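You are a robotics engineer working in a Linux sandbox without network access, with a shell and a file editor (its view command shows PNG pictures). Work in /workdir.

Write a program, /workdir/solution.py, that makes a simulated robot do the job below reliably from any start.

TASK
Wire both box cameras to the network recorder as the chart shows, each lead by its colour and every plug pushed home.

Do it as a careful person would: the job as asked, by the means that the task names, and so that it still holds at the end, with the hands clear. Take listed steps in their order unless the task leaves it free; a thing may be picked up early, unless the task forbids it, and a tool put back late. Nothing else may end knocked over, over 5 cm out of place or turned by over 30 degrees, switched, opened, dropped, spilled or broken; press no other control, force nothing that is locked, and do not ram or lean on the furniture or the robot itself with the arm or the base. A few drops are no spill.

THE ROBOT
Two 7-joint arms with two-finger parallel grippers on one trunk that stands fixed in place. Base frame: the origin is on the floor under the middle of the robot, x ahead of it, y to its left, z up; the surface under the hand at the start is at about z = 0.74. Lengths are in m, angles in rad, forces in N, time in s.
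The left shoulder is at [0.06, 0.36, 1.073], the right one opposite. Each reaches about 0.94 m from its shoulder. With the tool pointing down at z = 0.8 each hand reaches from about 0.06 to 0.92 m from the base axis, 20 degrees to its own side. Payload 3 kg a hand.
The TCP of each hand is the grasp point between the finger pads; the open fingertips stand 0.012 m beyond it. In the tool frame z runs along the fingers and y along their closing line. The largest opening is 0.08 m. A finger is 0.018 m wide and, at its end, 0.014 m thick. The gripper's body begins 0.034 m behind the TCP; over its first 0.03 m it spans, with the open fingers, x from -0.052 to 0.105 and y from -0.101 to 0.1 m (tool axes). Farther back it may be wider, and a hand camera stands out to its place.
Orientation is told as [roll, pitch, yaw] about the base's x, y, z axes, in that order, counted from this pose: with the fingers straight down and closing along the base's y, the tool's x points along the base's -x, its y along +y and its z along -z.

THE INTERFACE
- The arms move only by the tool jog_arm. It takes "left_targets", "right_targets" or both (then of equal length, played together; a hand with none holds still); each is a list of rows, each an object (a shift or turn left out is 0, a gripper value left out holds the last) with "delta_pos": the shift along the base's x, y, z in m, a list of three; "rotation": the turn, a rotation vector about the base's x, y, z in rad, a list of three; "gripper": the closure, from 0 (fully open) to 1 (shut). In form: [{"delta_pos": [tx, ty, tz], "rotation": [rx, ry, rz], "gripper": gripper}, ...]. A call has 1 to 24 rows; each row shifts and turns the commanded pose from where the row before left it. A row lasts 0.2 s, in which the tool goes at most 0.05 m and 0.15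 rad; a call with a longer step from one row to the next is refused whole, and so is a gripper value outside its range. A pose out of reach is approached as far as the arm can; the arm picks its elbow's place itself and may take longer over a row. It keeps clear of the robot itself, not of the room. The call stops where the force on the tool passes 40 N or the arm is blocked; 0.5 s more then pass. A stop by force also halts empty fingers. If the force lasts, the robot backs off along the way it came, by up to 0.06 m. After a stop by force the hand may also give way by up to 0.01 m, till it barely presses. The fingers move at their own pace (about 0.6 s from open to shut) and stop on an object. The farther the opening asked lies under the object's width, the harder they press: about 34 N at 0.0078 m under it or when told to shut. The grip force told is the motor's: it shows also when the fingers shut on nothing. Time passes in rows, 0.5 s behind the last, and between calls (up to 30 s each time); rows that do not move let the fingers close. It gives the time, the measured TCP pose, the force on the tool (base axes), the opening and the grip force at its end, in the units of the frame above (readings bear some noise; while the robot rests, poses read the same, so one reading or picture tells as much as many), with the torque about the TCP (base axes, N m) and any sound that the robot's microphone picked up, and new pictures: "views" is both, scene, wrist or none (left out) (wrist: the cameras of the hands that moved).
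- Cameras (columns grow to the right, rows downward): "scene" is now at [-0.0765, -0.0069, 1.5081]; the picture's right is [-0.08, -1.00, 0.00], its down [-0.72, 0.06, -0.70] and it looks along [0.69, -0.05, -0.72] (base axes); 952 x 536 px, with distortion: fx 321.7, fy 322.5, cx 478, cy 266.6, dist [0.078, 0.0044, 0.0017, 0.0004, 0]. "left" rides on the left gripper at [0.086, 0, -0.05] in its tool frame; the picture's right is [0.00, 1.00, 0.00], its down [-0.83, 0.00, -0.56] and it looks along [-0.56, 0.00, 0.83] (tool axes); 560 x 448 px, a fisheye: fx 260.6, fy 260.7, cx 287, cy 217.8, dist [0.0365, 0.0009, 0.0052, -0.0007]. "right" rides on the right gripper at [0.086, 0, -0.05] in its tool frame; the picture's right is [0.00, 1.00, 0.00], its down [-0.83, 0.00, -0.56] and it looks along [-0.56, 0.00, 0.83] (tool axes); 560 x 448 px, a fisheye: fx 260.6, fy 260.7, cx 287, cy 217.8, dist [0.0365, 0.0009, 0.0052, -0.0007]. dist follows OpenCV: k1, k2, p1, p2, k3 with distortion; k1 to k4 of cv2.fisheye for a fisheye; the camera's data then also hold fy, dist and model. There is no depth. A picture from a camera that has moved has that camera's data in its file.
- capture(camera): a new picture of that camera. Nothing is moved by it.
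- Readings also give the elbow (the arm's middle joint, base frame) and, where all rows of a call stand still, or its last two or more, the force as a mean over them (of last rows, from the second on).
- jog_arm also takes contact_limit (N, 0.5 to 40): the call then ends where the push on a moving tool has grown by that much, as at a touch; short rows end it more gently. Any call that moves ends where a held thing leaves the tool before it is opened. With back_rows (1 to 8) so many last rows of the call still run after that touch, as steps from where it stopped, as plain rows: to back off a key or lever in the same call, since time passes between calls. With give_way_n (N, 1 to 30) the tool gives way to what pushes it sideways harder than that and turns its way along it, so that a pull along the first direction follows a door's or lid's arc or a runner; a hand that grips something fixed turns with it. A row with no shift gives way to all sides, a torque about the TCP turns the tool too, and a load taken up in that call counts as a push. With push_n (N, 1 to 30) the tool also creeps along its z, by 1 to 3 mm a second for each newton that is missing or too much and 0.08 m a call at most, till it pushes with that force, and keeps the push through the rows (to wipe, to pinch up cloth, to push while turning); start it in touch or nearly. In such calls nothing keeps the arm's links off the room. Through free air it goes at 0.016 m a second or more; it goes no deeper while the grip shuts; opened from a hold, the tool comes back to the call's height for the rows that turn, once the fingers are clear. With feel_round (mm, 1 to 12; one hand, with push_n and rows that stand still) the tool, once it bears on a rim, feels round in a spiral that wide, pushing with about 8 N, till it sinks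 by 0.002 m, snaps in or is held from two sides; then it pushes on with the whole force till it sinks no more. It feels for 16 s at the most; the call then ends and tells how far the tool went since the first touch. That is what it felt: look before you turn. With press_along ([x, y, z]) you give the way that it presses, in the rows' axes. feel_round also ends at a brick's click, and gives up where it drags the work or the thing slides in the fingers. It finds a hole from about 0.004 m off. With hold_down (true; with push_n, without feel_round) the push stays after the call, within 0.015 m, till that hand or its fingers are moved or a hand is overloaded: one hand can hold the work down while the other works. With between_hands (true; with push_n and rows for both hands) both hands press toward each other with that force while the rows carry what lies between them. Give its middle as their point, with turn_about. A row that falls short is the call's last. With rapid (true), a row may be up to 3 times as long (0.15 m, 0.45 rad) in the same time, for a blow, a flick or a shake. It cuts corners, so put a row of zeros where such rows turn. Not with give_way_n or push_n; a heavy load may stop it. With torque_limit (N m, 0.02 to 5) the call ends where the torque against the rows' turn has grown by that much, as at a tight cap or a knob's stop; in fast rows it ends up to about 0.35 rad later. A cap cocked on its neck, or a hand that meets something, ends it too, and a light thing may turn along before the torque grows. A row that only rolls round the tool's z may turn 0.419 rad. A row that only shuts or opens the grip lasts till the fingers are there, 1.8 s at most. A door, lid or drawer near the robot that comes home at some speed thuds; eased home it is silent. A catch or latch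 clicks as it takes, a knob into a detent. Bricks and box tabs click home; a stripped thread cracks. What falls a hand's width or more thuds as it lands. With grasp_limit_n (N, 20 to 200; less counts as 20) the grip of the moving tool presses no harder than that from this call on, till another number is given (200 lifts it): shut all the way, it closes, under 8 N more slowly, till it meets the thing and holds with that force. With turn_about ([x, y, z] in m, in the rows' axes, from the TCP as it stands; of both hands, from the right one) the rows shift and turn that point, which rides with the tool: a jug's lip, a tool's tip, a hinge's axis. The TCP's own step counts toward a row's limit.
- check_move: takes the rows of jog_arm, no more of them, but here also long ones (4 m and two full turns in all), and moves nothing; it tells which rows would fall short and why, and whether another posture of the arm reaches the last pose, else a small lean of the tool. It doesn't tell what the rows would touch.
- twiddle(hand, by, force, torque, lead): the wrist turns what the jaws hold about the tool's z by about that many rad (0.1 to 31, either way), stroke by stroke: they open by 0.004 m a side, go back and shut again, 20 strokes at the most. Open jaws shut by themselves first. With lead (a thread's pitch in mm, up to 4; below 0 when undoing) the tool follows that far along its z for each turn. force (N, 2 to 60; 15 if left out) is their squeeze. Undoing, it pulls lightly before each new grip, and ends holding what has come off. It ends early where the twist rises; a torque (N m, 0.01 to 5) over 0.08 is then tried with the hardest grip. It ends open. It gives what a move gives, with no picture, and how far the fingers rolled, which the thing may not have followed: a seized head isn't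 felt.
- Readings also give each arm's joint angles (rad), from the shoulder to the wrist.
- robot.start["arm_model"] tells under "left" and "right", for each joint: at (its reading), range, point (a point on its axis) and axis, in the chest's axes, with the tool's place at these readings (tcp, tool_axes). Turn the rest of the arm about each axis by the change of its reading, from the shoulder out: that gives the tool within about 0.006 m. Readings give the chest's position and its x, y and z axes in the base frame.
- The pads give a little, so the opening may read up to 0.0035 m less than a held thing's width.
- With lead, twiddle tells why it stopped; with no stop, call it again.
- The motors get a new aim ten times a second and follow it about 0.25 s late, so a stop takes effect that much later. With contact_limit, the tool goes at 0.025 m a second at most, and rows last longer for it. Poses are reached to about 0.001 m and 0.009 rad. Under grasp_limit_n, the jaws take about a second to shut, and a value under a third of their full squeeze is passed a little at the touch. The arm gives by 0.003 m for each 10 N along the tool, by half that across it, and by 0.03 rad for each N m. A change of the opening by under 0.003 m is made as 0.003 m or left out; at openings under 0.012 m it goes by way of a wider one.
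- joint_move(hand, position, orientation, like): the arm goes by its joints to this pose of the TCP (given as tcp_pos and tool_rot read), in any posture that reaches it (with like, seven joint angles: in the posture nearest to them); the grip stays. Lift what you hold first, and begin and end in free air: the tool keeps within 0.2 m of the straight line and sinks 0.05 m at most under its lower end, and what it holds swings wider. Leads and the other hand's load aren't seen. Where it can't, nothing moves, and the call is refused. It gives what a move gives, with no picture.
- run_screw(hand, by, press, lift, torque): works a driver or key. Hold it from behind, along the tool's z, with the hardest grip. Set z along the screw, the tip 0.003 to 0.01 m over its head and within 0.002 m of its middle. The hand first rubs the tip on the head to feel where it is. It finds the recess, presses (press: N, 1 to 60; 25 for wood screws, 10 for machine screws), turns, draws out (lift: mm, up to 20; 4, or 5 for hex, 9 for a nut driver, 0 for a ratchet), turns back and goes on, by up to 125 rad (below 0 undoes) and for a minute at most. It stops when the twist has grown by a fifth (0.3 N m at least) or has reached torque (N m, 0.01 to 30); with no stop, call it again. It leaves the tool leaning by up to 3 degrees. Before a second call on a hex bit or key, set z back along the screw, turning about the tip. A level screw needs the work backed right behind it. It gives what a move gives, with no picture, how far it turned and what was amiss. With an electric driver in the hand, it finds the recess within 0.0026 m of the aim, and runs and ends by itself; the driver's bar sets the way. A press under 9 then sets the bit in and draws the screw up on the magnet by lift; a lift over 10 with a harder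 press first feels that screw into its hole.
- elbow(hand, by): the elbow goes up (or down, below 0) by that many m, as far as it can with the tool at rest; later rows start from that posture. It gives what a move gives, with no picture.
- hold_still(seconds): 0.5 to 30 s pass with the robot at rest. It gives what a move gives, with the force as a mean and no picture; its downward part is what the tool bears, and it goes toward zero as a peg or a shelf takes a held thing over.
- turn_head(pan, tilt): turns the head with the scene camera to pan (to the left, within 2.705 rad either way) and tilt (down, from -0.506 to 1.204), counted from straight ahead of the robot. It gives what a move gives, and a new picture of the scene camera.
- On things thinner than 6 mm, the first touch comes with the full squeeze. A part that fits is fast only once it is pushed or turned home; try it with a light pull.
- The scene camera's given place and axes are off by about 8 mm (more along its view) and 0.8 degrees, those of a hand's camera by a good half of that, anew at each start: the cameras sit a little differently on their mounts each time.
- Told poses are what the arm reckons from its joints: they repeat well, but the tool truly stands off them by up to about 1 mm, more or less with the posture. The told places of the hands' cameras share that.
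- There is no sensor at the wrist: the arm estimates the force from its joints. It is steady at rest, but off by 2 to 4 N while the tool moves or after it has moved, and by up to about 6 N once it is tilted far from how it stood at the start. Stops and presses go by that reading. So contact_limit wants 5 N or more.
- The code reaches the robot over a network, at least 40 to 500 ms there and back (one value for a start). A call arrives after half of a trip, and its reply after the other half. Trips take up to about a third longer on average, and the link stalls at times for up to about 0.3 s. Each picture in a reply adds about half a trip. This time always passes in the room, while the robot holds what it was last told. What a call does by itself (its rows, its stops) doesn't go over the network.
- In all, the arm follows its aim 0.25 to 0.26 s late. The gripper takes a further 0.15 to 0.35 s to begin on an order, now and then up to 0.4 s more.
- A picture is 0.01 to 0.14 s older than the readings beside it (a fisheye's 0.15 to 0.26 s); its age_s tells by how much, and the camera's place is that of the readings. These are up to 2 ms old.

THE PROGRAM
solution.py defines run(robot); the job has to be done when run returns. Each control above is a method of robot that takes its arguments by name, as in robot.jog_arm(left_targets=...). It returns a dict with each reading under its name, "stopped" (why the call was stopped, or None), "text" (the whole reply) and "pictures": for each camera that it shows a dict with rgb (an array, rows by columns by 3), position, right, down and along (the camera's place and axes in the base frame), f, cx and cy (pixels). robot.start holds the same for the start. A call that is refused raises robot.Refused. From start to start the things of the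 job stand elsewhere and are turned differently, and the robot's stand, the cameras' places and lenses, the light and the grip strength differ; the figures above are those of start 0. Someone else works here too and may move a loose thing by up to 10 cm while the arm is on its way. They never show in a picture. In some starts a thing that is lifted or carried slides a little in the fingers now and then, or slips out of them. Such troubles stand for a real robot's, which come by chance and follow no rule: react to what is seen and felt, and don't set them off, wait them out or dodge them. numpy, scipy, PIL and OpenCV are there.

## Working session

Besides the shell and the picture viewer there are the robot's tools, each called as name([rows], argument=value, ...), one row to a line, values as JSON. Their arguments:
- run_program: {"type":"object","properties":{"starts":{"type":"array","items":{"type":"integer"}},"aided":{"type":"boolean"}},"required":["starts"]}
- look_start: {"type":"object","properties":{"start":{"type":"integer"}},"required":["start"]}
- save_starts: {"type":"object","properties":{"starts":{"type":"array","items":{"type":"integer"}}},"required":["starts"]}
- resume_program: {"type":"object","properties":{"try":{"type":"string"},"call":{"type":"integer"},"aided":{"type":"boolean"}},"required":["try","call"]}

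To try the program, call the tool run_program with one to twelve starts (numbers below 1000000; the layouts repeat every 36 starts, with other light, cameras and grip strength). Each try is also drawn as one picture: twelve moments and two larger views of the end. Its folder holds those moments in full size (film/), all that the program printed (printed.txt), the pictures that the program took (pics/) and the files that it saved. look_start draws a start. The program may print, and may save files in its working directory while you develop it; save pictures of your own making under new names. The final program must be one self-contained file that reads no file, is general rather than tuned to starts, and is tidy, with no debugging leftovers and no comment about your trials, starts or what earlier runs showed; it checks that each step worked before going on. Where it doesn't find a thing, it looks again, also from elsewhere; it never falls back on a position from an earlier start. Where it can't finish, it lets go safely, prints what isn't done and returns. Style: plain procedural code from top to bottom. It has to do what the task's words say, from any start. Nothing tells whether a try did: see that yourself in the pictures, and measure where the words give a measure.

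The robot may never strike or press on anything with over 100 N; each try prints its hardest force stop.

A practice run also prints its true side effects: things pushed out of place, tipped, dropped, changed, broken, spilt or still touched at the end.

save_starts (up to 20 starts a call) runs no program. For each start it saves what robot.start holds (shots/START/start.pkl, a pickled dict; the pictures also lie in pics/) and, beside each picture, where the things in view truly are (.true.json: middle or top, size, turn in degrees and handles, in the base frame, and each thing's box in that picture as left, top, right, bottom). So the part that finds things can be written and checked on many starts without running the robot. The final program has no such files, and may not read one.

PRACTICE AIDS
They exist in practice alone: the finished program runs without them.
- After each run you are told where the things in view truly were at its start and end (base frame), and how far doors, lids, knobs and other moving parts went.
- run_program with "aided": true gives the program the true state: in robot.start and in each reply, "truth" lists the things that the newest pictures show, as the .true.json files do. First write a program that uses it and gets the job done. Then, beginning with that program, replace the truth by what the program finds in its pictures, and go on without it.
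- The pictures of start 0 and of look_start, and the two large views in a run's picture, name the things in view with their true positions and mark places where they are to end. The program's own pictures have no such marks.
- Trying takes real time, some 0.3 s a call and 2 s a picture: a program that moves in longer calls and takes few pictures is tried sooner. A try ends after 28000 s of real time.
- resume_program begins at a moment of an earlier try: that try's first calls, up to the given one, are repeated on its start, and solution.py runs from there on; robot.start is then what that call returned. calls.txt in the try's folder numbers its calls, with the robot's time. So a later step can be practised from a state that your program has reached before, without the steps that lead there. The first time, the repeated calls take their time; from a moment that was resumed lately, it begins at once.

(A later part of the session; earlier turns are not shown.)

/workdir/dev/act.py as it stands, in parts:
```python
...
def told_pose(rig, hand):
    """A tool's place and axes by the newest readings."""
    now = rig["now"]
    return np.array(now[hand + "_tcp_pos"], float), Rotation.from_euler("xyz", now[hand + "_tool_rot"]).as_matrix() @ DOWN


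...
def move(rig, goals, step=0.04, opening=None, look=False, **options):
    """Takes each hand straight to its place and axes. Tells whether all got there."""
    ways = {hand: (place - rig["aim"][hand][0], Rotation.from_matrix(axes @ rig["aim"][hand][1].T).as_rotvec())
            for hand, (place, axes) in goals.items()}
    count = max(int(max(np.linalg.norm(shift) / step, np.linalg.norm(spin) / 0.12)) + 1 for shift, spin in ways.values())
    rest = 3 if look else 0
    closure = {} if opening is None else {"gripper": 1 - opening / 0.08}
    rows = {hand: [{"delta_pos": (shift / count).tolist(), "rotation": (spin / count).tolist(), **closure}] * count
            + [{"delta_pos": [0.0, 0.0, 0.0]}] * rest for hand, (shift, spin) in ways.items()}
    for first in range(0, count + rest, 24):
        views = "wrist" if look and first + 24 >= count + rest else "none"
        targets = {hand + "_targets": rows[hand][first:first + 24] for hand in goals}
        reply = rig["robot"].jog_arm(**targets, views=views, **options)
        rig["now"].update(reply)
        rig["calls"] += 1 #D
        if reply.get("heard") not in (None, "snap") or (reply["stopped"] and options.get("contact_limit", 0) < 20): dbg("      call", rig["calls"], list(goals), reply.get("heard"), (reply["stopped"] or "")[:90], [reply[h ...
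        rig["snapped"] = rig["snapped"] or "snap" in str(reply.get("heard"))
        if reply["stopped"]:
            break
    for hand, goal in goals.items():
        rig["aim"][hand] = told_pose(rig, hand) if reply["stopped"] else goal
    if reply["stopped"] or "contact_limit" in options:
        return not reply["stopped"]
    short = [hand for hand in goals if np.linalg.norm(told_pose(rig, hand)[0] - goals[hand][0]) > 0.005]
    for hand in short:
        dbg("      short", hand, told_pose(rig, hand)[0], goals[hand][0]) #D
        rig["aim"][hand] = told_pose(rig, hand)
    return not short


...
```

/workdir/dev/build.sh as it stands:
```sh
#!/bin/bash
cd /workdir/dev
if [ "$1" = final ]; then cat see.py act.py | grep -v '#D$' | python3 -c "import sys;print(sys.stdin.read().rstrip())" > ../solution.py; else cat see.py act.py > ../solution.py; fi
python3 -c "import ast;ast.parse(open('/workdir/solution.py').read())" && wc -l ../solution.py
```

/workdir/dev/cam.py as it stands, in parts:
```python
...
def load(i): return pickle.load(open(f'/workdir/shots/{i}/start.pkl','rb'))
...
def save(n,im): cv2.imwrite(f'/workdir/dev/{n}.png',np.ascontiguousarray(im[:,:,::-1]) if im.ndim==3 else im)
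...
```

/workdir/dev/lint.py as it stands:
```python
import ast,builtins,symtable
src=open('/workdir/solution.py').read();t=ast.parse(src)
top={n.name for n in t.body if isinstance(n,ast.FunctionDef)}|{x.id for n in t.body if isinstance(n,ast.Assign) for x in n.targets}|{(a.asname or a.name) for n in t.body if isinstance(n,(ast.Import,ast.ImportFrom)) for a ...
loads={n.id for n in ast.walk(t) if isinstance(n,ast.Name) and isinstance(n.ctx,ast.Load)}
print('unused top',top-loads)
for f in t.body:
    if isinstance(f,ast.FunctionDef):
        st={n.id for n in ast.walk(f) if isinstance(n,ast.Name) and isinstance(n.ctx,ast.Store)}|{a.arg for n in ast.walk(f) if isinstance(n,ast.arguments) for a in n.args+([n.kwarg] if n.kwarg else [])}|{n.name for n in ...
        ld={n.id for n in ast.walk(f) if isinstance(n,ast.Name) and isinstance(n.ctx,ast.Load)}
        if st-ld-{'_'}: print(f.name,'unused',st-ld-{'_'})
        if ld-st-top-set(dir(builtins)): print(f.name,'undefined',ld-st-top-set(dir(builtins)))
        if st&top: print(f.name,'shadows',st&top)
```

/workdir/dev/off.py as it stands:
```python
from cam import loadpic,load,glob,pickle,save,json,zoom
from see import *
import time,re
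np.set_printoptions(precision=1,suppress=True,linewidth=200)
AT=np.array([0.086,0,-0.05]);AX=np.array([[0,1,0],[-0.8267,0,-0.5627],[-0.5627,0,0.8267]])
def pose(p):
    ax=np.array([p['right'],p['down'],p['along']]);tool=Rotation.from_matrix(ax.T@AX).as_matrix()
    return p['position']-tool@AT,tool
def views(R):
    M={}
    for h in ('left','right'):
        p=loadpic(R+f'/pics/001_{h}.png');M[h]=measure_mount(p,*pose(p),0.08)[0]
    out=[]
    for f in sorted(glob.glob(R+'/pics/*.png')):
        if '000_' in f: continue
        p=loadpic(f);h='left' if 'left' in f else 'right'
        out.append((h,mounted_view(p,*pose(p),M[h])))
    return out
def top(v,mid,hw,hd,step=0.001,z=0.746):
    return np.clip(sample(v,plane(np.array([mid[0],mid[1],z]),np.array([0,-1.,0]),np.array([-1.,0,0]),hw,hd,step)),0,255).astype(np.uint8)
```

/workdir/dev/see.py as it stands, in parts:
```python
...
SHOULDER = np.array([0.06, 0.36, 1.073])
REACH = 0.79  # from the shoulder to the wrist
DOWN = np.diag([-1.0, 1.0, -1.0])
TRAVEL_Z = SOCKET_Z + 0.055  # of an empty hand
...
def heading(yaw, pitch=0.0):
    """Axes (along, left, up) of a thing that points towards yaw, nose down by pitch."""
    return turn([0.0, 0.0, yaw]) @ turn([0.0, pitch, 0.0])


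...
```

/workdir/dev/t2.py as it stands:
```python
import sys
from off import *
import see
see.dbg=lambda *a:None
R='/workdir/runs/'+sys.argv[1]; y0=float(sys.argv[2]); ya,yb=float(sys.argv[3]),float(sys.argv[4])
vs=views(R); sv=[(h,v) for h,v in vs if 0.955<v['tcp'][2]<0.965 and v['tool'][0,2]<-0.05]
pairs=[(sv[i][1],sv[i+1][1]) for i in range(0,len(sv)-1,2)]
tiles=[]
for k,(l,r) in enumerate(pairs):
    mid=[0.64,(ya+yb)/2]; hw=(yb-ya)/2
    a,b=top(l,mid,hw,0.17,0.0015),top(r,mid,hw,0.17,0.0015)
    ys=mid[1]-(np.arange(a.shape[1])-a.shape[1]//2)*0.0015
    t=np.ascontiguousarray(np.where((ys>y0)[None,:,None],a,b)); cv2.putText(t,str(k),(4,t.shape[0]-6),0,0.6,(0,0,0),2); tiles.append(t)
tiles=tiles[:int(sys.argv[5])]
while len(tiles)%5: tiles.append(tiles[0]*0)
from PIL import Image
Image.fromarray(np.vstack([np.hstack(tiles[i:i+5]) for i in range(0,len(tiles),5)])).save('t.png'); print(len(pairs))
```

run_program(starts=[324017,324845,325673,326501,327329,328157], aided=false)

```text
start 324017: the program ran to its end; ended at 440 s after 215 calls; force stops 0; side effects: none; picture: runs/027_start324017/film.png
truly, at the start (base frame, m): blue network lead middle [0.574, 0.226, 0.742]; blue network plug middle [0.699, 0.37, 0.746], turned -89.0 degrees; blue network plug middle [0.703, 0.085, 0.746], turned -89.0 degrees; red power lead middle [0.648, 0.086, 0.744]; red power plug middle [0.731, 0.162, 0.746], turned -91.0 degrees; red power plug middle [0.728, 0.007, 0.746], turned -91.0 degrees; yellow network lead middle [0.613, -0.192, 0.742]; yellow network plug middle [0.749, -0.326, 0.746], turned -86.0 degrees; yellow network plug middle [0.731, -0.042, 0.746], turned -86.0 degrees; green power lead middle [0.613, -0.154, 0.743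]; green power plug middle [0.681, -0.243, 0.746], turned -99.0 degrees; green power plug middle [0.705, -0.09, 0.746], turned -99.0 degrees; sensor block middle [0.588, -0.469, 0.75], turned -98.0 degrees
truly, at the end (base frame, m): blue network lead middle [0.651, 0.161, 0.753]; blue network plug middle [0.766, 0.332, 0.78], turned -90.0 degrees; blue network plug middle [0.766, -0.013, 0.78], turned -90.0 degrees; red power lead middle [0.685, 0.214, 0.768]; red power plug middle [0.765, 0.29, 0.78], turned -90.0 degrees; red power plug middle [0.765, 0.136, 0.78], turned -90.0 degrees; yellow network lead middle [0.665, -0.112, 0.755]; yellow network plug middle [0.767, -0.309, 0.78], turned -90.0 degrees; yellow network plug middle [0.766, 0.086, 0.78], turned -90.0 degrees; green power lead middle [0.685, -0.19, 0.768]; green power plug middle [0.765, -0.268, 0.78], turned -90.0 degrees; green power plug middle [0.765, -0.114, 0.78], turned -90.0 degrees; sensor block middle [0.588, -0.469, 0.75], turned -98.0 degrees; sensor cradle middle [0.678, -0.469, 0.749], turned -80.0 degrees; camera board middle [0.778, -0.474, 0.756], turned -90.0 degrees; dome base middle [0.64, -0.598, 0.756], turned -65.0 degrees
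Both cameras are wired.

start 324845: the program ran to its end; ended at 379 s after 216 calls; force stops 0; side effects: none; picture: runs/027_start324845/film.png
truly, at the start (base frame, m): blue network lead middle [0.574, 0.226, 0.742]; blue network plug middle [0.699, 0.37, 0.746], turned -89.0 degrees; blue network plug middle [0.703, 0.085, 0.746], turned -89.0 degrees; red power lead middle [0.648, 0.086, 0.744]; red power plug middle [0.731, 0.162, 0.746], turned -91.0 degrees; red power plug middle [0.728, 0.007, 0.746], turned -91.0 degrees; yellow network lead middle [0.613, -0.192, 0.742]; yellow network plug middle [0.749, -0.326, 0.746], turned -86.0 degrees; yellow network plug middle [0.731, -0.042, 0.746], turned -86.0 degrees; green power lead middle [0.613, -0.154, 0.743]; green power plug middle [0.681, -0.243, 0.746], turned -99.0 degrees; green power plug middle [0.705, -0.09, 0.746], turned -99.0 degrees; sensor block middle [0.588, -0.469, 0.75], turned -98.0 degrees; sensor cradle middle [0.678, -0.469, 0.749], turned -80.0 degrees; camera board middle [0.778, -0.474, 0.756], turned -90.0 degrees
truly, at the end (base frame, m): blue network lead middle [0.651, 0.161, 0.754]; blue network plug middle [0.766, 0.332, 0.78], turned -90.0 degrees; blue network plug middle [0.767, -0.014, 0.78], turned -90.0 degrees; red power lead middle [0.684, 0.213, 0.77]; red power plug middle [0.765, 0.29, 0.78], turned -90.0 degrees; red power plug middle [0.764, 0.136, 0.781], turned -90.0 degrees; yellow network lead middle [0.665, -0.112, 0.755]; yellow network plug middle [0.767, -0.31, 0.78], turned -90.0 degrees; yellow network plug middle [0.766, 0.086, 0.78], turned -90.0 degrees; green power lead middle [0.685, -0.191, 0.77]; green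 power plug middle [0.765, -0.268, 0.78], turned -90.0 degrees; green power plug middle [0.765, -0.114, 0.78], turned -90.0 degrees; sensor block middle [0.588, -0.469, 0.75], turned -98.0 degrees; sensor cradle middle [0.678, -0.469, 0.749], turned -80.0 degrees; camera board middle [0.778, -0.474, 0.756], turned -90.0 degrees; dome base middle [0.64, -0.598, 0.756], turned -65.0 degrees
Both cameras are wired.

start 325673: the program ran to its end; ended at 380 s after 218 calls; force stops 0; side effects: none; picture: runs/027_start325673/film.png
truly, at the start (base frame, m): blue network lead middle [0.574, 0.226, 0.742]; blue network plug middle [0.699, 0.37, 0.746], turned -89.0 degrees; blue network plug middle [0.703, 0.085, 0.746], turned -89.0 degrees; red power lead middle [0.648, 0.086, 0.744]; red power plug middle [0.731, 0.162, 0.746], turned -91.0 degrees; red power plug middle [0.728, 0.007, 0.746], turned -91.0 degrees; yellow network lead middle [0.613, -0.192, 0.742]; yellow network plug middle [0.749, -0.326, 0.746], turned -86.0 degrees; yellow network plug middle [0.731, -0.042, 0.746], turned -86.0 degrees; green power lead middle [0.613, -0.154, 0.743]; green power plug middle [0.681, -0.243, 0.746], turned -99.0 degrees; green power plug middle [0.705, -0.09, 0.746], turned -99.0 degrees; sensor block middle [0.588, -0.469, 0.75], turned -98.0 degrees; sensor cradle middle [0.678, -0.469, 0.749], turned -80.0 degrees
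truly, at the end (base frame, m): blue network lead middle [0.652, 0.161, 0.754]; blue network plug middle [0.766, 0.332, 0.78], turned -90.0 degrees; blue network plug middle [0.767, -0.013, 0.78], turned -90.0 degrees; red power lead middle [0.685, 0.213, 0.769]; red power plug middle [0.765, 0.29, 0.78], turned -90.0 degrees; red power plug middle [0.765, 0.136, 0.78], turned -90.0 degrees; yellow network lead middle [0.665, -0.112, 0.755]; yellow network plug middle [0.767, -0.31, 0.78], turned -90.0 degrees; yellow network plug middle [0.766, 0.086, 0.78], turned -90.0 degrees; green power lead middle [0.685, -0.191, 0.768]; green power plug middle [0.765, -0.268, 0.78], turned -90.0 degrees; green power plug middle [0.765, -0.114, 0.78], turned -90.0 degrees; sensor block middle [0.588, -0.469, 0.75], turned -98.0 degrees; sensor cradle middle [0.678, -0.469, 0.749], turned -80.0 degrees; camera board middle [0.778, -0.474, 0.756], turned -90.0 degrees; dome base middle [0.64, -0.598, 0.756], turned -65.0 degrees
Both cameras are wired.

start 326501: the program ran to its end; ended at 427 s after 216 calls; force stops 0; side effects: none; picture: runs/027_start326501/film.png
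truly, at the start (base frame, m): blue network lead middle [0.574, 0.226, 0.742]; blue network plug middle [0.699, 0.37, 0.746], turned -89.0 degrees; blue network plug middle [0.703, 0.085, 0.746], turned -89.0 degrees; red power lead middle [0.648, 0.086, 0.744]; red power plug middle [0.731, 0.162, 0.746], turned -91.0 degrees; red power plug middle [0.728, 0.007, 0.746], turned -91.0 degrees; yellow network lead middle [0.613, -0.192, 0.742]; yellow network plug middle [0.749, -0.326, 0.746], turned -86.0 degrees; yellow network plug middle [0.731, -0.042, 0.746], turned -86.0 degrees; green power lead middle [0.613, -0.154, 0.743]; green power plug middle [0.681, -0.243, 0.746], turned -99.0 degrees; green power plug middle [0.705, -0.09, 0.746], turned -99.0 degrees; sensor block middle [0.588, -0.469, 0.75], turned -98.0 degrees; sensor cradle middle [0.678, -0.469, 0.749], turned -80.0 degrees; camera board middle [0.778, -0.474, 0.756], turned -90.0 degrees; dome base middle [0.64, -0.598, 0.756], turned -65.0 degrees
truly, at the end (base frame, m): blue network lead middle [0.652, 0.161, 0.754]; blue network plug middle [0.766, 0.332, 0.78], turned -90.0 degrees; blue network plug middle [0.767, -0.013, 0.78], turned -90.0 degrees; red power lead middle [0.684, 0.213, 0.77]; red power plug middle [0.764, 0.29, 0.78], turned -90.0 degrees; red power plug middle [0.765, 0.136, 0.78], turned -90.0 degrees; yellow network lead middle [0.664, -0.112, 0.755]; yellow network plug middle [0.766, -0.309, 0.78], turned -90.0 degrees; yellow network plug middle [0.766, 0.086, 0.78], turned -90.0 degrees; green power lead middle [0.685, -0.191, 0.77]; green power plug middle [0.765, -0.268, 0.78], turned -90.0 degrees; green power plug middle [0.764, -0.114, 0.781],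 turned -90.0 degrees; sensor block middle [0.588, -0.469, 0.75], turned -98.0 degrees; sensor cradle middle [0.678, -0.469, 0.749], turned -80.0 degrees; camera board middle [0.778, -0.474, 0.756], turned -90.0 degrees; dome base middle [0.64, -0.598, 0.756], turned -65.0 degrees
Both cameras are wired.

start 327329: the program ran to its end; ended at 417 s after 214 calls; force stops 0; side effects: none; picture: runs/027_start327329/film.png
truly, at the start (base frame, m): blue network lead middle [0.574, 0.226, 0.742]; blue network plug middle [0.699, 0.37, 0.746], turned -89.0 degrees; blue network plug middle [0.703, 0.085, 0.746], turned -89.0 degrees; red power lead middle [0.648, 0.086, 0.744]; red power plug middle [0.731, 0.162, 0.746], turned -91.0 degrees; red power plug middle [0.728, 0.007, 0.746], turned -91.0 degrees; yellow network lead middle [0.613, -0.192, 0.742]; yellow network plug middle [0.749, -0.326, 0.746], turned -86.0 degrees; yellow network plug middle [0.731, -0.042, 0.746], turned -86.0 degrees; green power lead middle [0.613, -0.154, 0.743]; green power plug middle [0.681, -0.243, 0.746], turned -99.0 degrees; green power plug middle [0.705, -0.09, 0.746], turned -99.0 degrees; sensor block middle [0.588, -0.469, 0.75], turned -98.0 degrees
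truly, at the end (base frame, m): blue network lead middle [0.652, 0.161, 0.754]; blue network plug middle [0.766, 0.332, 0.78], turned -90.0 degrees; blue network plug middle [0.766, -0.013, 0.78], turned -90.0 degrees; red power lead middle [0.685, 0.213, 0.767]; red power plug middle [0.765, 0.29, 0.78], turned -90.0 degrees; red power plug middle [0.765, 0.136, 0.78], turned -90.0 degrees; yellow network lead middle [0.665, -0.112, 0.755]; yellow network plug middle [0.767, -0.31, 0.78], turned -90.0 degrees; yellow network plug middle [0.766, 0.086, 0.78], turned -90.0 degrees; green power lead middle [0.685, -0.191, 0.769]; green power plug middle [0.765, -0.268, 0.78], turned -90.0 degrees; green power plug middle [0.765, -0.114, 0.78], turned -90.0 degrees; sensor block middle [0.588, -0.469, 0.75], turned -98.0 degrees; sensor cradle middle [0.678, -0.469, 0.749], turned -80.0 degrees; camera board middle [0.778, -0.474, 0.756], turned -90.0 degrees; dome base middle [0.64, -0.598, 0.756], turned -65.0 degrees
Both cameras are wired.

start 328157: the program ran to its end; ended at 442 s after 229 calls; force stops 0; side effects: none; picture: runs/027_start328157/film.png
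truly, at the start (base frame, m): blue network lead middle [0.574, 0.226, 0.742]; blue network plug middle [0.7, 0.37, 0.746], turned -89.0 degrees; blue network plug middle [0.703, 0.085, 0.746], turned -89.0 degrees; red power lead middle [0.648, 0.086, 0.744]; red power plug middle [0.731, 0.162, 0.746], turned -91.0 degrees; red power plug middle [0.728, 0.007, 0.746], turned -91.0 degrees; yellow network lead middle [0.613, -0.192, 0.742]; yellow network plug middle [0.749, -0.326, 0.746], turned -86.0 degrees; yellow network plug middle [0.731, -0.042, 0.746], turned -86.0 degrees; green power lead middle [0.613, -0.154, 0.743]; green power plug middle [0.681, -0.243, 0.746], turned -99.0 degrees; green power plug middle [0.705, -0.09, 0.746], turned -99.0 degrees; sensor block middle [0.588, -0.469, 0.75], turned -98.0 degrees; sensor cradle middle [0.678, -0.469, 0.749], turned -80.0 degrees
truly, at the end (base frame, m): blue network lead middle [0.651, 0.161, 0.753]; blue network plug middle [0.766, 0.332, 0.78], turned -90.0 degrees; blue network plug middle [0.767, -0.014, 0.78], turned -90.0 degrees; red power lead middle [0.685, 0.213, 0.768]; red power plug middle [0.765, 0.29, 0.78], turned -90.0 degrees; red power plug middle [0.765, 0.136, 0.78], turned -90.0 degrees; yellow network lead middle [0.665, -0.112, 0.755]; yellow network plug middle [0.767, -0.31, 0.78], turned -90.0 degrees; yellow network plug middle [0.766, 0.086, 0.78], turned -90.0 degrees; green power lead middle [0.685, -0.191, 0.771]; green power plug middle [0.765, -0.268, 0.78], turned -90.0 degrees; green power plug middle [0.765, -0.114, 0.78], turned -90.0 degrees; sensor block middle [0.588, -0.469, 0.75], turned -98.0 degrees; sensor cradle middle [0.678, -0.469, 0.749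], turned -80.0 degrees; camera board middle [0.778, -0.474, 0.756], turned -90.0 degrees; dome base middle [0.64, -0.598, 0.756], turned -65.0 degrees
Both cameras are wired.
```

```bash
cd /workdir/dev; python3 summ.py 027; python3 t2.py 027_start324017 0.011 -0.05 0.42 10; cp t.png ta.png; python3 t2.py 027_start328157 0.011 -0.05 0.42 10; python3 -c "
from PIL import Image; import numpy as np
Image.fromarray(np.vstack([np.array(Image.open(f)) for f in ('ta.png','t.png')])).save('tb.png')"
```

```text
start324017  Gr.+ Gc.+ Rc.+ Rr(draw)^ Rr(draw) Rr.+ Bc.+ Yc(draw) Yc.+ Br(aside y) Br.+ Yr.+ | insp (-1.5, -0.3, 8) | 380.8 Both cameras are wired.
start324845  Gr.+ Gc.+ Rc.+ Rr(draw)^ Rr(draw) Rr.+ Bc.+ Yc(draw) Yc.+ Br(aside y) Br.+ Yr.+ | insp (-1.2, -0.2, 8) | 327.9 Both cameras are wired.
start325673  Gr.+ Gc.+ Rc.+ Rr(draw)^ Rr(draw) Rr.+ Bc.+ Yc(draw) Yc.[short]+ Br[short](aside y-FAIL) Br(aside y-none).+ Yr(draw) Yr.+ | insp (-1.1, -0.2, 8) | 329.9 Both cameras are wired.
start326501  Gr.+ Gc.+ Rc.+ Rr(draw)^ Rr(draw) Rr.+ Bc.+ Yc(draw) Yc.+ Br(aside y) Br.+ Yr.+ | insp (-1.1, -0.1, 8) | 369.6 Both cameras are wired.
start327329  Gr.+ Gc.+ Rc.+ Rr(draw)^ Rr(draw) Rr.+ Bc.+ Yc(draw) Yc.+ Br(aside y) Br.+ Yr.+ | insp (-1.5, -0.3, 8) | 360.3 Both cameras are wired.
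start328157  Gr.+ Gc.+ Rc.+ Rr(draw)^ Rr(draw) Rr.+ Bc.+ Yc(draw) Yc{call 145 ['right'] None stopped in row 3 (right hand): the held thing left the tool; the c}X Yc.+ Br(aside y) Br.+ Yr.+ | insp (-1.6, -0.2, 8) | 384.8 Both cameras are wired.
13
14
```

View /workdir/dev/tb.png

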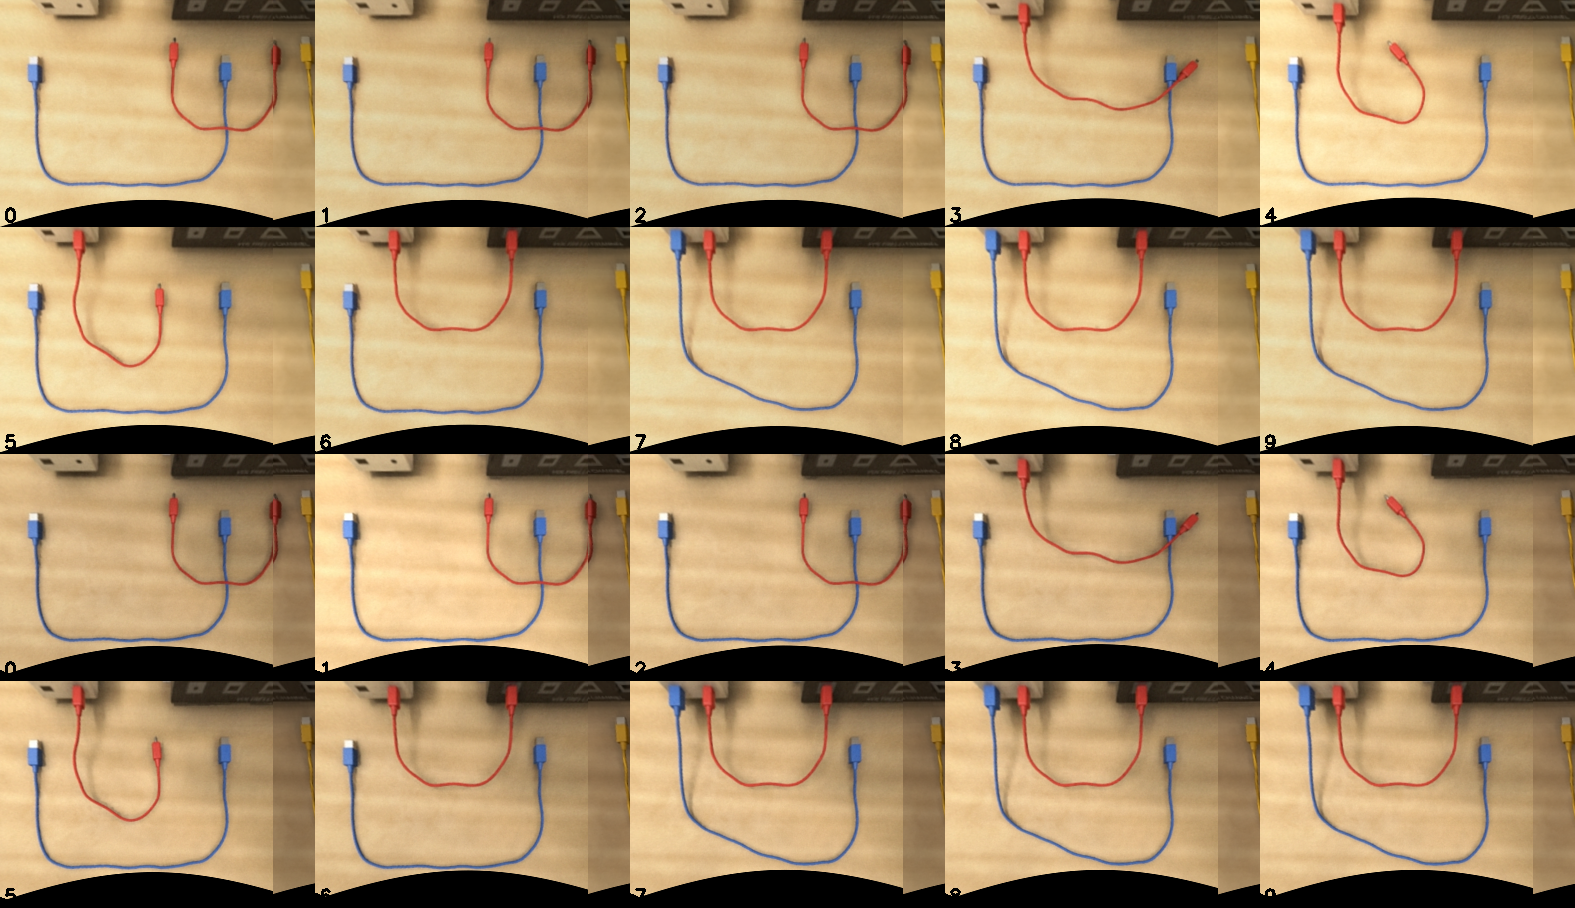

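```bash
cd /workdir/dev; grep -n -B7 -A9 "short" ../runs/027_start325673/log.txt | cut -c1-230; echo ======; grep -n -B4 -A5 "held thing" ../runs/027_start328157/log.txt | cut -c1-250; grep -l short ../runs/0[12]*/log.txt
```

```text
82-    hold [-0.1  0.   0.1] [-0.     0.017  0.005] [0.78 0.82 0.81 0.79]
83-    hole [-0.  -0.2  0.1]
84-    entered [-1.1  1.3  0.4] [ 0.  -0.3 -0.1]
85-    pushed 26 0.1 True [4.1, 1.0, -1.4]
86-    press 0.2 [-0.8, 0.3, -2.3]
87-    press 0.1 [-3.9, 0.1, -1.1]
88-    press -0.8 [-6.9, 1.0, -0.2]
89:      short right [ 0.7618 -0.3094  0.7868] [ 0.7668     -0.30930184  0.7868    ]
90-    press -0.9 [-10.6, 0.9, 0.4]
91-  inserted True
92-survey 6 [('blue', [0.703, 0.085], 0.03, 0.9), ('yellow', [0.728, -0.042], 0.11, 0.85)]
93-job 156 268.3 blue [0.703 0.085 0.746] 0.03 ('recorder', 'CH 3') (0, True, 1, 0) set()
94-    near [ 0.7299 -0.0415  0.7464] 0.06 0.89
95:      short right [ 0.7305 -0.0428  0.8271] [ 0.7259304  -0.04177208  0.825     ]
96-  aside yellow [ 0.728 -0.042  0.746] [ 0.594 -0.043  0.744] right False
97-survey 6 [('blue', [0.703, 0.085], 0.01, 0.9), ('yellow', [0.728, -0.043], 0.14, 0.85)]
98-job 161 276.9 blue [0.703 0.085 0.746] 0.01 ('recorder', 'CH 3') (0, True, 1, 0) set()
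99-  aside yellow [ 0.728 -0.043  0.746] [ 0.594 -0.043  0.744] None False
100-    near [0.7015 0.0847 0.7464] 0.05 0.92
101-    grasp [0.6975 0.0845 0.7549] [-0.   -0.2   0.04] 0.0143 38.7
102-    hold [ 1.   0.2 -0.4] [-0.002 -0.013  0.005] [0.86 0.86 0.86 0.88]
103-    hole [ 0.  -0.  -0.3]
104-    entered [-1.   0.1  0.4] [-0.1 -0.1 -0.1]
======
79-survey 5 [('blue', [0.7, 0.085], -0.02, 0.9), ('yellow', [0.728, -0.042], 0.09, 0.85), ('yellow', [0.706, -0.329], 0.03, 0.85)]
80-job 137 267.1 yellow [ 0.706 -0.329  0.746] 0.03 ('grey camera', 'NET') (0, True, 0, np.float64(0.1220051194511029)) set()
81-    near [ 0.7075 -0.329   0.7464] 0.05 0.89
82-    grasp [ 0.7035 -0.3292  0.7549] [ 0.   -0.2   0.04] 0.0141 40.9
83:      call 145 ['right'] None stopped in row 3 (right hand): the held thing left the tool; the commanded pose is now the [[0.6, -1.4, 0.0]]
84-  inserted False
85-survey 5 [('blue', [0.7, 0.085], -0.01, 0.9), ('yellow', [0.728, -0.042], 0.08, 0.88), ('yellow', [0.707, -0.336], 0.0, 0.86)]
86-job 148 284.6 yellow [ 0.707 -0.336  0.746] 0.0 ('grey camera', 'NET') (0, True, 0, np.float64(0.12161886887249931)) set()
87-    near [ 0.707  -0.3356  0.7464] 0.03 0.89
88-    grasp [ 0.703  -0.3357  0.7549] [ 0.   -0.2   0.02] 0.0143 40.7
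../runs/012_start20/log.txt
../runs/016_start58/log.txt
../runs/020_start36/log.txt
../runs/027_start325673/log.txt
```

```bash
cd /workdir/dev; python3 - <<'EOF'
import glob,pickle,numpy as np
from see import heading
E=[]
for d in sorted(glob.glob('../runs/02[57]_*')):
    log,dev=pickle.load(open(d+'/views.pkl','rb'))
    r=dev['recorder']; e=[]
    for hand,call,who,_,v in log:
        if who=='survey':
            s=1 if hand=='left' else -1
            g=[np.r_[r['middle'][:2],0.74]+heading(r['yaw'])@[-b,s*a,0.22] for b,a in ((0.09,0.18),(0.21,0.18),(0.12,0.32),(0.05,0.14))]
            e.append(min(np.linalg.norm(v['tcp']-x) for x in g)*1000)
    print(d[8:],len(e),np.round(np.percentile(e,[50,90,100]),1)); E+=e
print(np.round(np.percentile(E,[50,90,99]),1))
EOF
```

```text
025_start54012 22 [0.9 2.  3. ]
025_start54269 38 [1.1 1.9 2.5]
025_start54538 26 [1.3 1.9 2.1]
025_start54758 34 [1.1 1.8 2. ]
025_start55030 22 [1.  2.1 2.6]
025_start55272 24 [0.9 1.5 2.6]
025_start55529 30 [1.  1.5 2.2]
025_start55769 20 [0.8 1.1 1.9]
025_start56025 20 [0.9 1.3 1.9]
025_start56287 18 [0.8 1.3 1.4]
025_start56546 22 [1.  1.3 1.8]
025_start56803 20 [0.9 1.8 2.1]
027_start324017 26 [1.  1.7 1.9]
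027_start324845 26 [1.1 1.9 2.2]
027_start325673 28 [1.1 1.5 4.1]
027_start326501 26 [1.1 1.6 1.7]
027_start327329 26 [0.9 1.5 1.8]
027_start328157 28 [1.2 1.5 1.8]
[1.  1.7 2.4]
```

```bash
cd /workdir/dev; python3 - <<'EOF'
s = open('act.py').read()
old = '''    short = [hand for hand in goals if np.linalg.norm(told_pose(rig, hand)[0] - goals[hand][0]) > 0.005]
'''
new = '''    short = [hand for hand in goals if np.linalg.norm(told_pose(rig, hand)[0] - goals[hand][0])
             > 0.005 + GIVE * np.linalg.norm(reply[hand + "_contact_force"])]
'''
assert old in s
open('act.py','w').write(s.replace(old,new))
s = open('see.py').read()
old = '''REACH = 0.79  # from the shoulder to the wrist
'''
assert old in s
open('see.py','w').write(s.replace(old, old + '''GIVE = 0.0003  # of the arm, for each newton on the tool
'''))
EOF
grep -h -A1 "short" ../runs/012_start20/log.txt ../runs/016_start58/log.txt ../runs/020_start36/log.txt | cut -c1-160; grep -h -B2 "short" ../runs/012_start20/log.txt ../runs/016_start58/log.txt ../runs/020_start36/log.txt | cut -c1-160
./build.sh final; python3 lint.py; awk 'length>124' ../solution.py | wc -l; grep -n "dbg\|#D\|pickle\|open(" ../solution.py; cp ../solution.py final_028.py; diff final_026.py final_028.py
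```

```text
      short left [0.7621 0.086  0.7881] [0.76799998 0.08618656 0.7882    ]
    press 1.0 [-13.4, 2.7, 0.0]
--
      short right [ 0.7573 -0.3108  0.8301] [ 0.75602135 -0.31029005  0.835     ]
survey 8 []
--
      short right [ 0.753  -0.3098  0.8295] [ 0.75356722 -0.31029078  0.835     ]
survey 8 []
--
      short left [0.5477 0.2036 0.9765] [0.55 0.2  0.98]
  inspect ('grey camera', 'NET') 6.6 [0.01 0.01]
--
      short left [0.767  0.1354 0.7888] [0.77289988 0.13536167 0.7888    ]
    press -5.3 [-15.3, 2.3, 5.4]
--
      short left [0.694  0.1898 0.9596] [0.68893186 0.19003365 0.96      ]
survey 2 []
    press 1.1 [-4.1, 1.1, -2.6]
    press 1.0 [-10.1, 2.0, -0.8]
      short left [0.7621 0.086  0.7881] [0.76799998 0.08618656 0.7882    ]
--
  inspect ('grey camera', '12V') 0.2 [0.85 0.85]
  again ('grey camera', 'NET') False
      short right [ 0.7573 -0.3108  0.8301] [ 0.75602135 -0.31029005  0.835     ]
--
  inspect ('grey camera', '12V') 0.5 [0.86 0.86]
  again ('grey camera', 'NET') False
      short right [ 0.753  -0.3098  0.8295] [ 0.75356722 -0.31029078  0.835     ]
--
  inspect ('recorder', '12V A') -1.0 [0.83 0.83]
  inspect ('recorder', '12V B') -0.5 [0.79 0.83]
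      short left [0.5477 0.2036 0.9765] [0.55 0.2  0.98]
--
    press -5.2 [-5.2, -0.3, 2.3]
    press -5.2 [-9.5, 1.8, 4.0]
      short left [0.767  0.1354 0.7888] [0.77289988 0.13536167 0.7888    ]
--
    press -2.7 [-16.3, -3.2, 2.3]
  inserted True
      short left [0.694  0.1898 0.9596] [0.68893186 0.19003365 0.96      ]
1135 ../solution.py
unused top {'run'}
0
43a44
> GIVE = 0.0003  # of the arm, for each newton on the tool
500c501,502
<     short = [hand for hand in goals if np.linalg.norm(told_pose(rig, hand)[0] - goals[hand][0]) > 0.005]
---
>     short = [hand for hand in goals if np.linalg.norm(told_pose(rig, hand)[0] - goals[hand][0])
>              > 0.005 + GIVE * np.linalg.norm(reply[hand + "_contact_force"])]
928a931,932
>     # A plug that is only hemmed in is lifted over its neighbour; any other stays low, to pass under what lies over it.
>     hemmed_in = not (fingers_free(plug["centre"], heading(plug["yaw"]), neighbours) or leads_over(plug))
932c936
<             lifted = place + 0.004 * UP
---
>             lifted = place + (0.045 if hemmed_in else 0.004) * UP
936a941,942
>             if hemmed_in:
>                 shift_hand(rig, hand, (place[2] + 0.004 - rig["aim"][hand][0][2]) * UP, step=0.005, contact_limit=8)
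```

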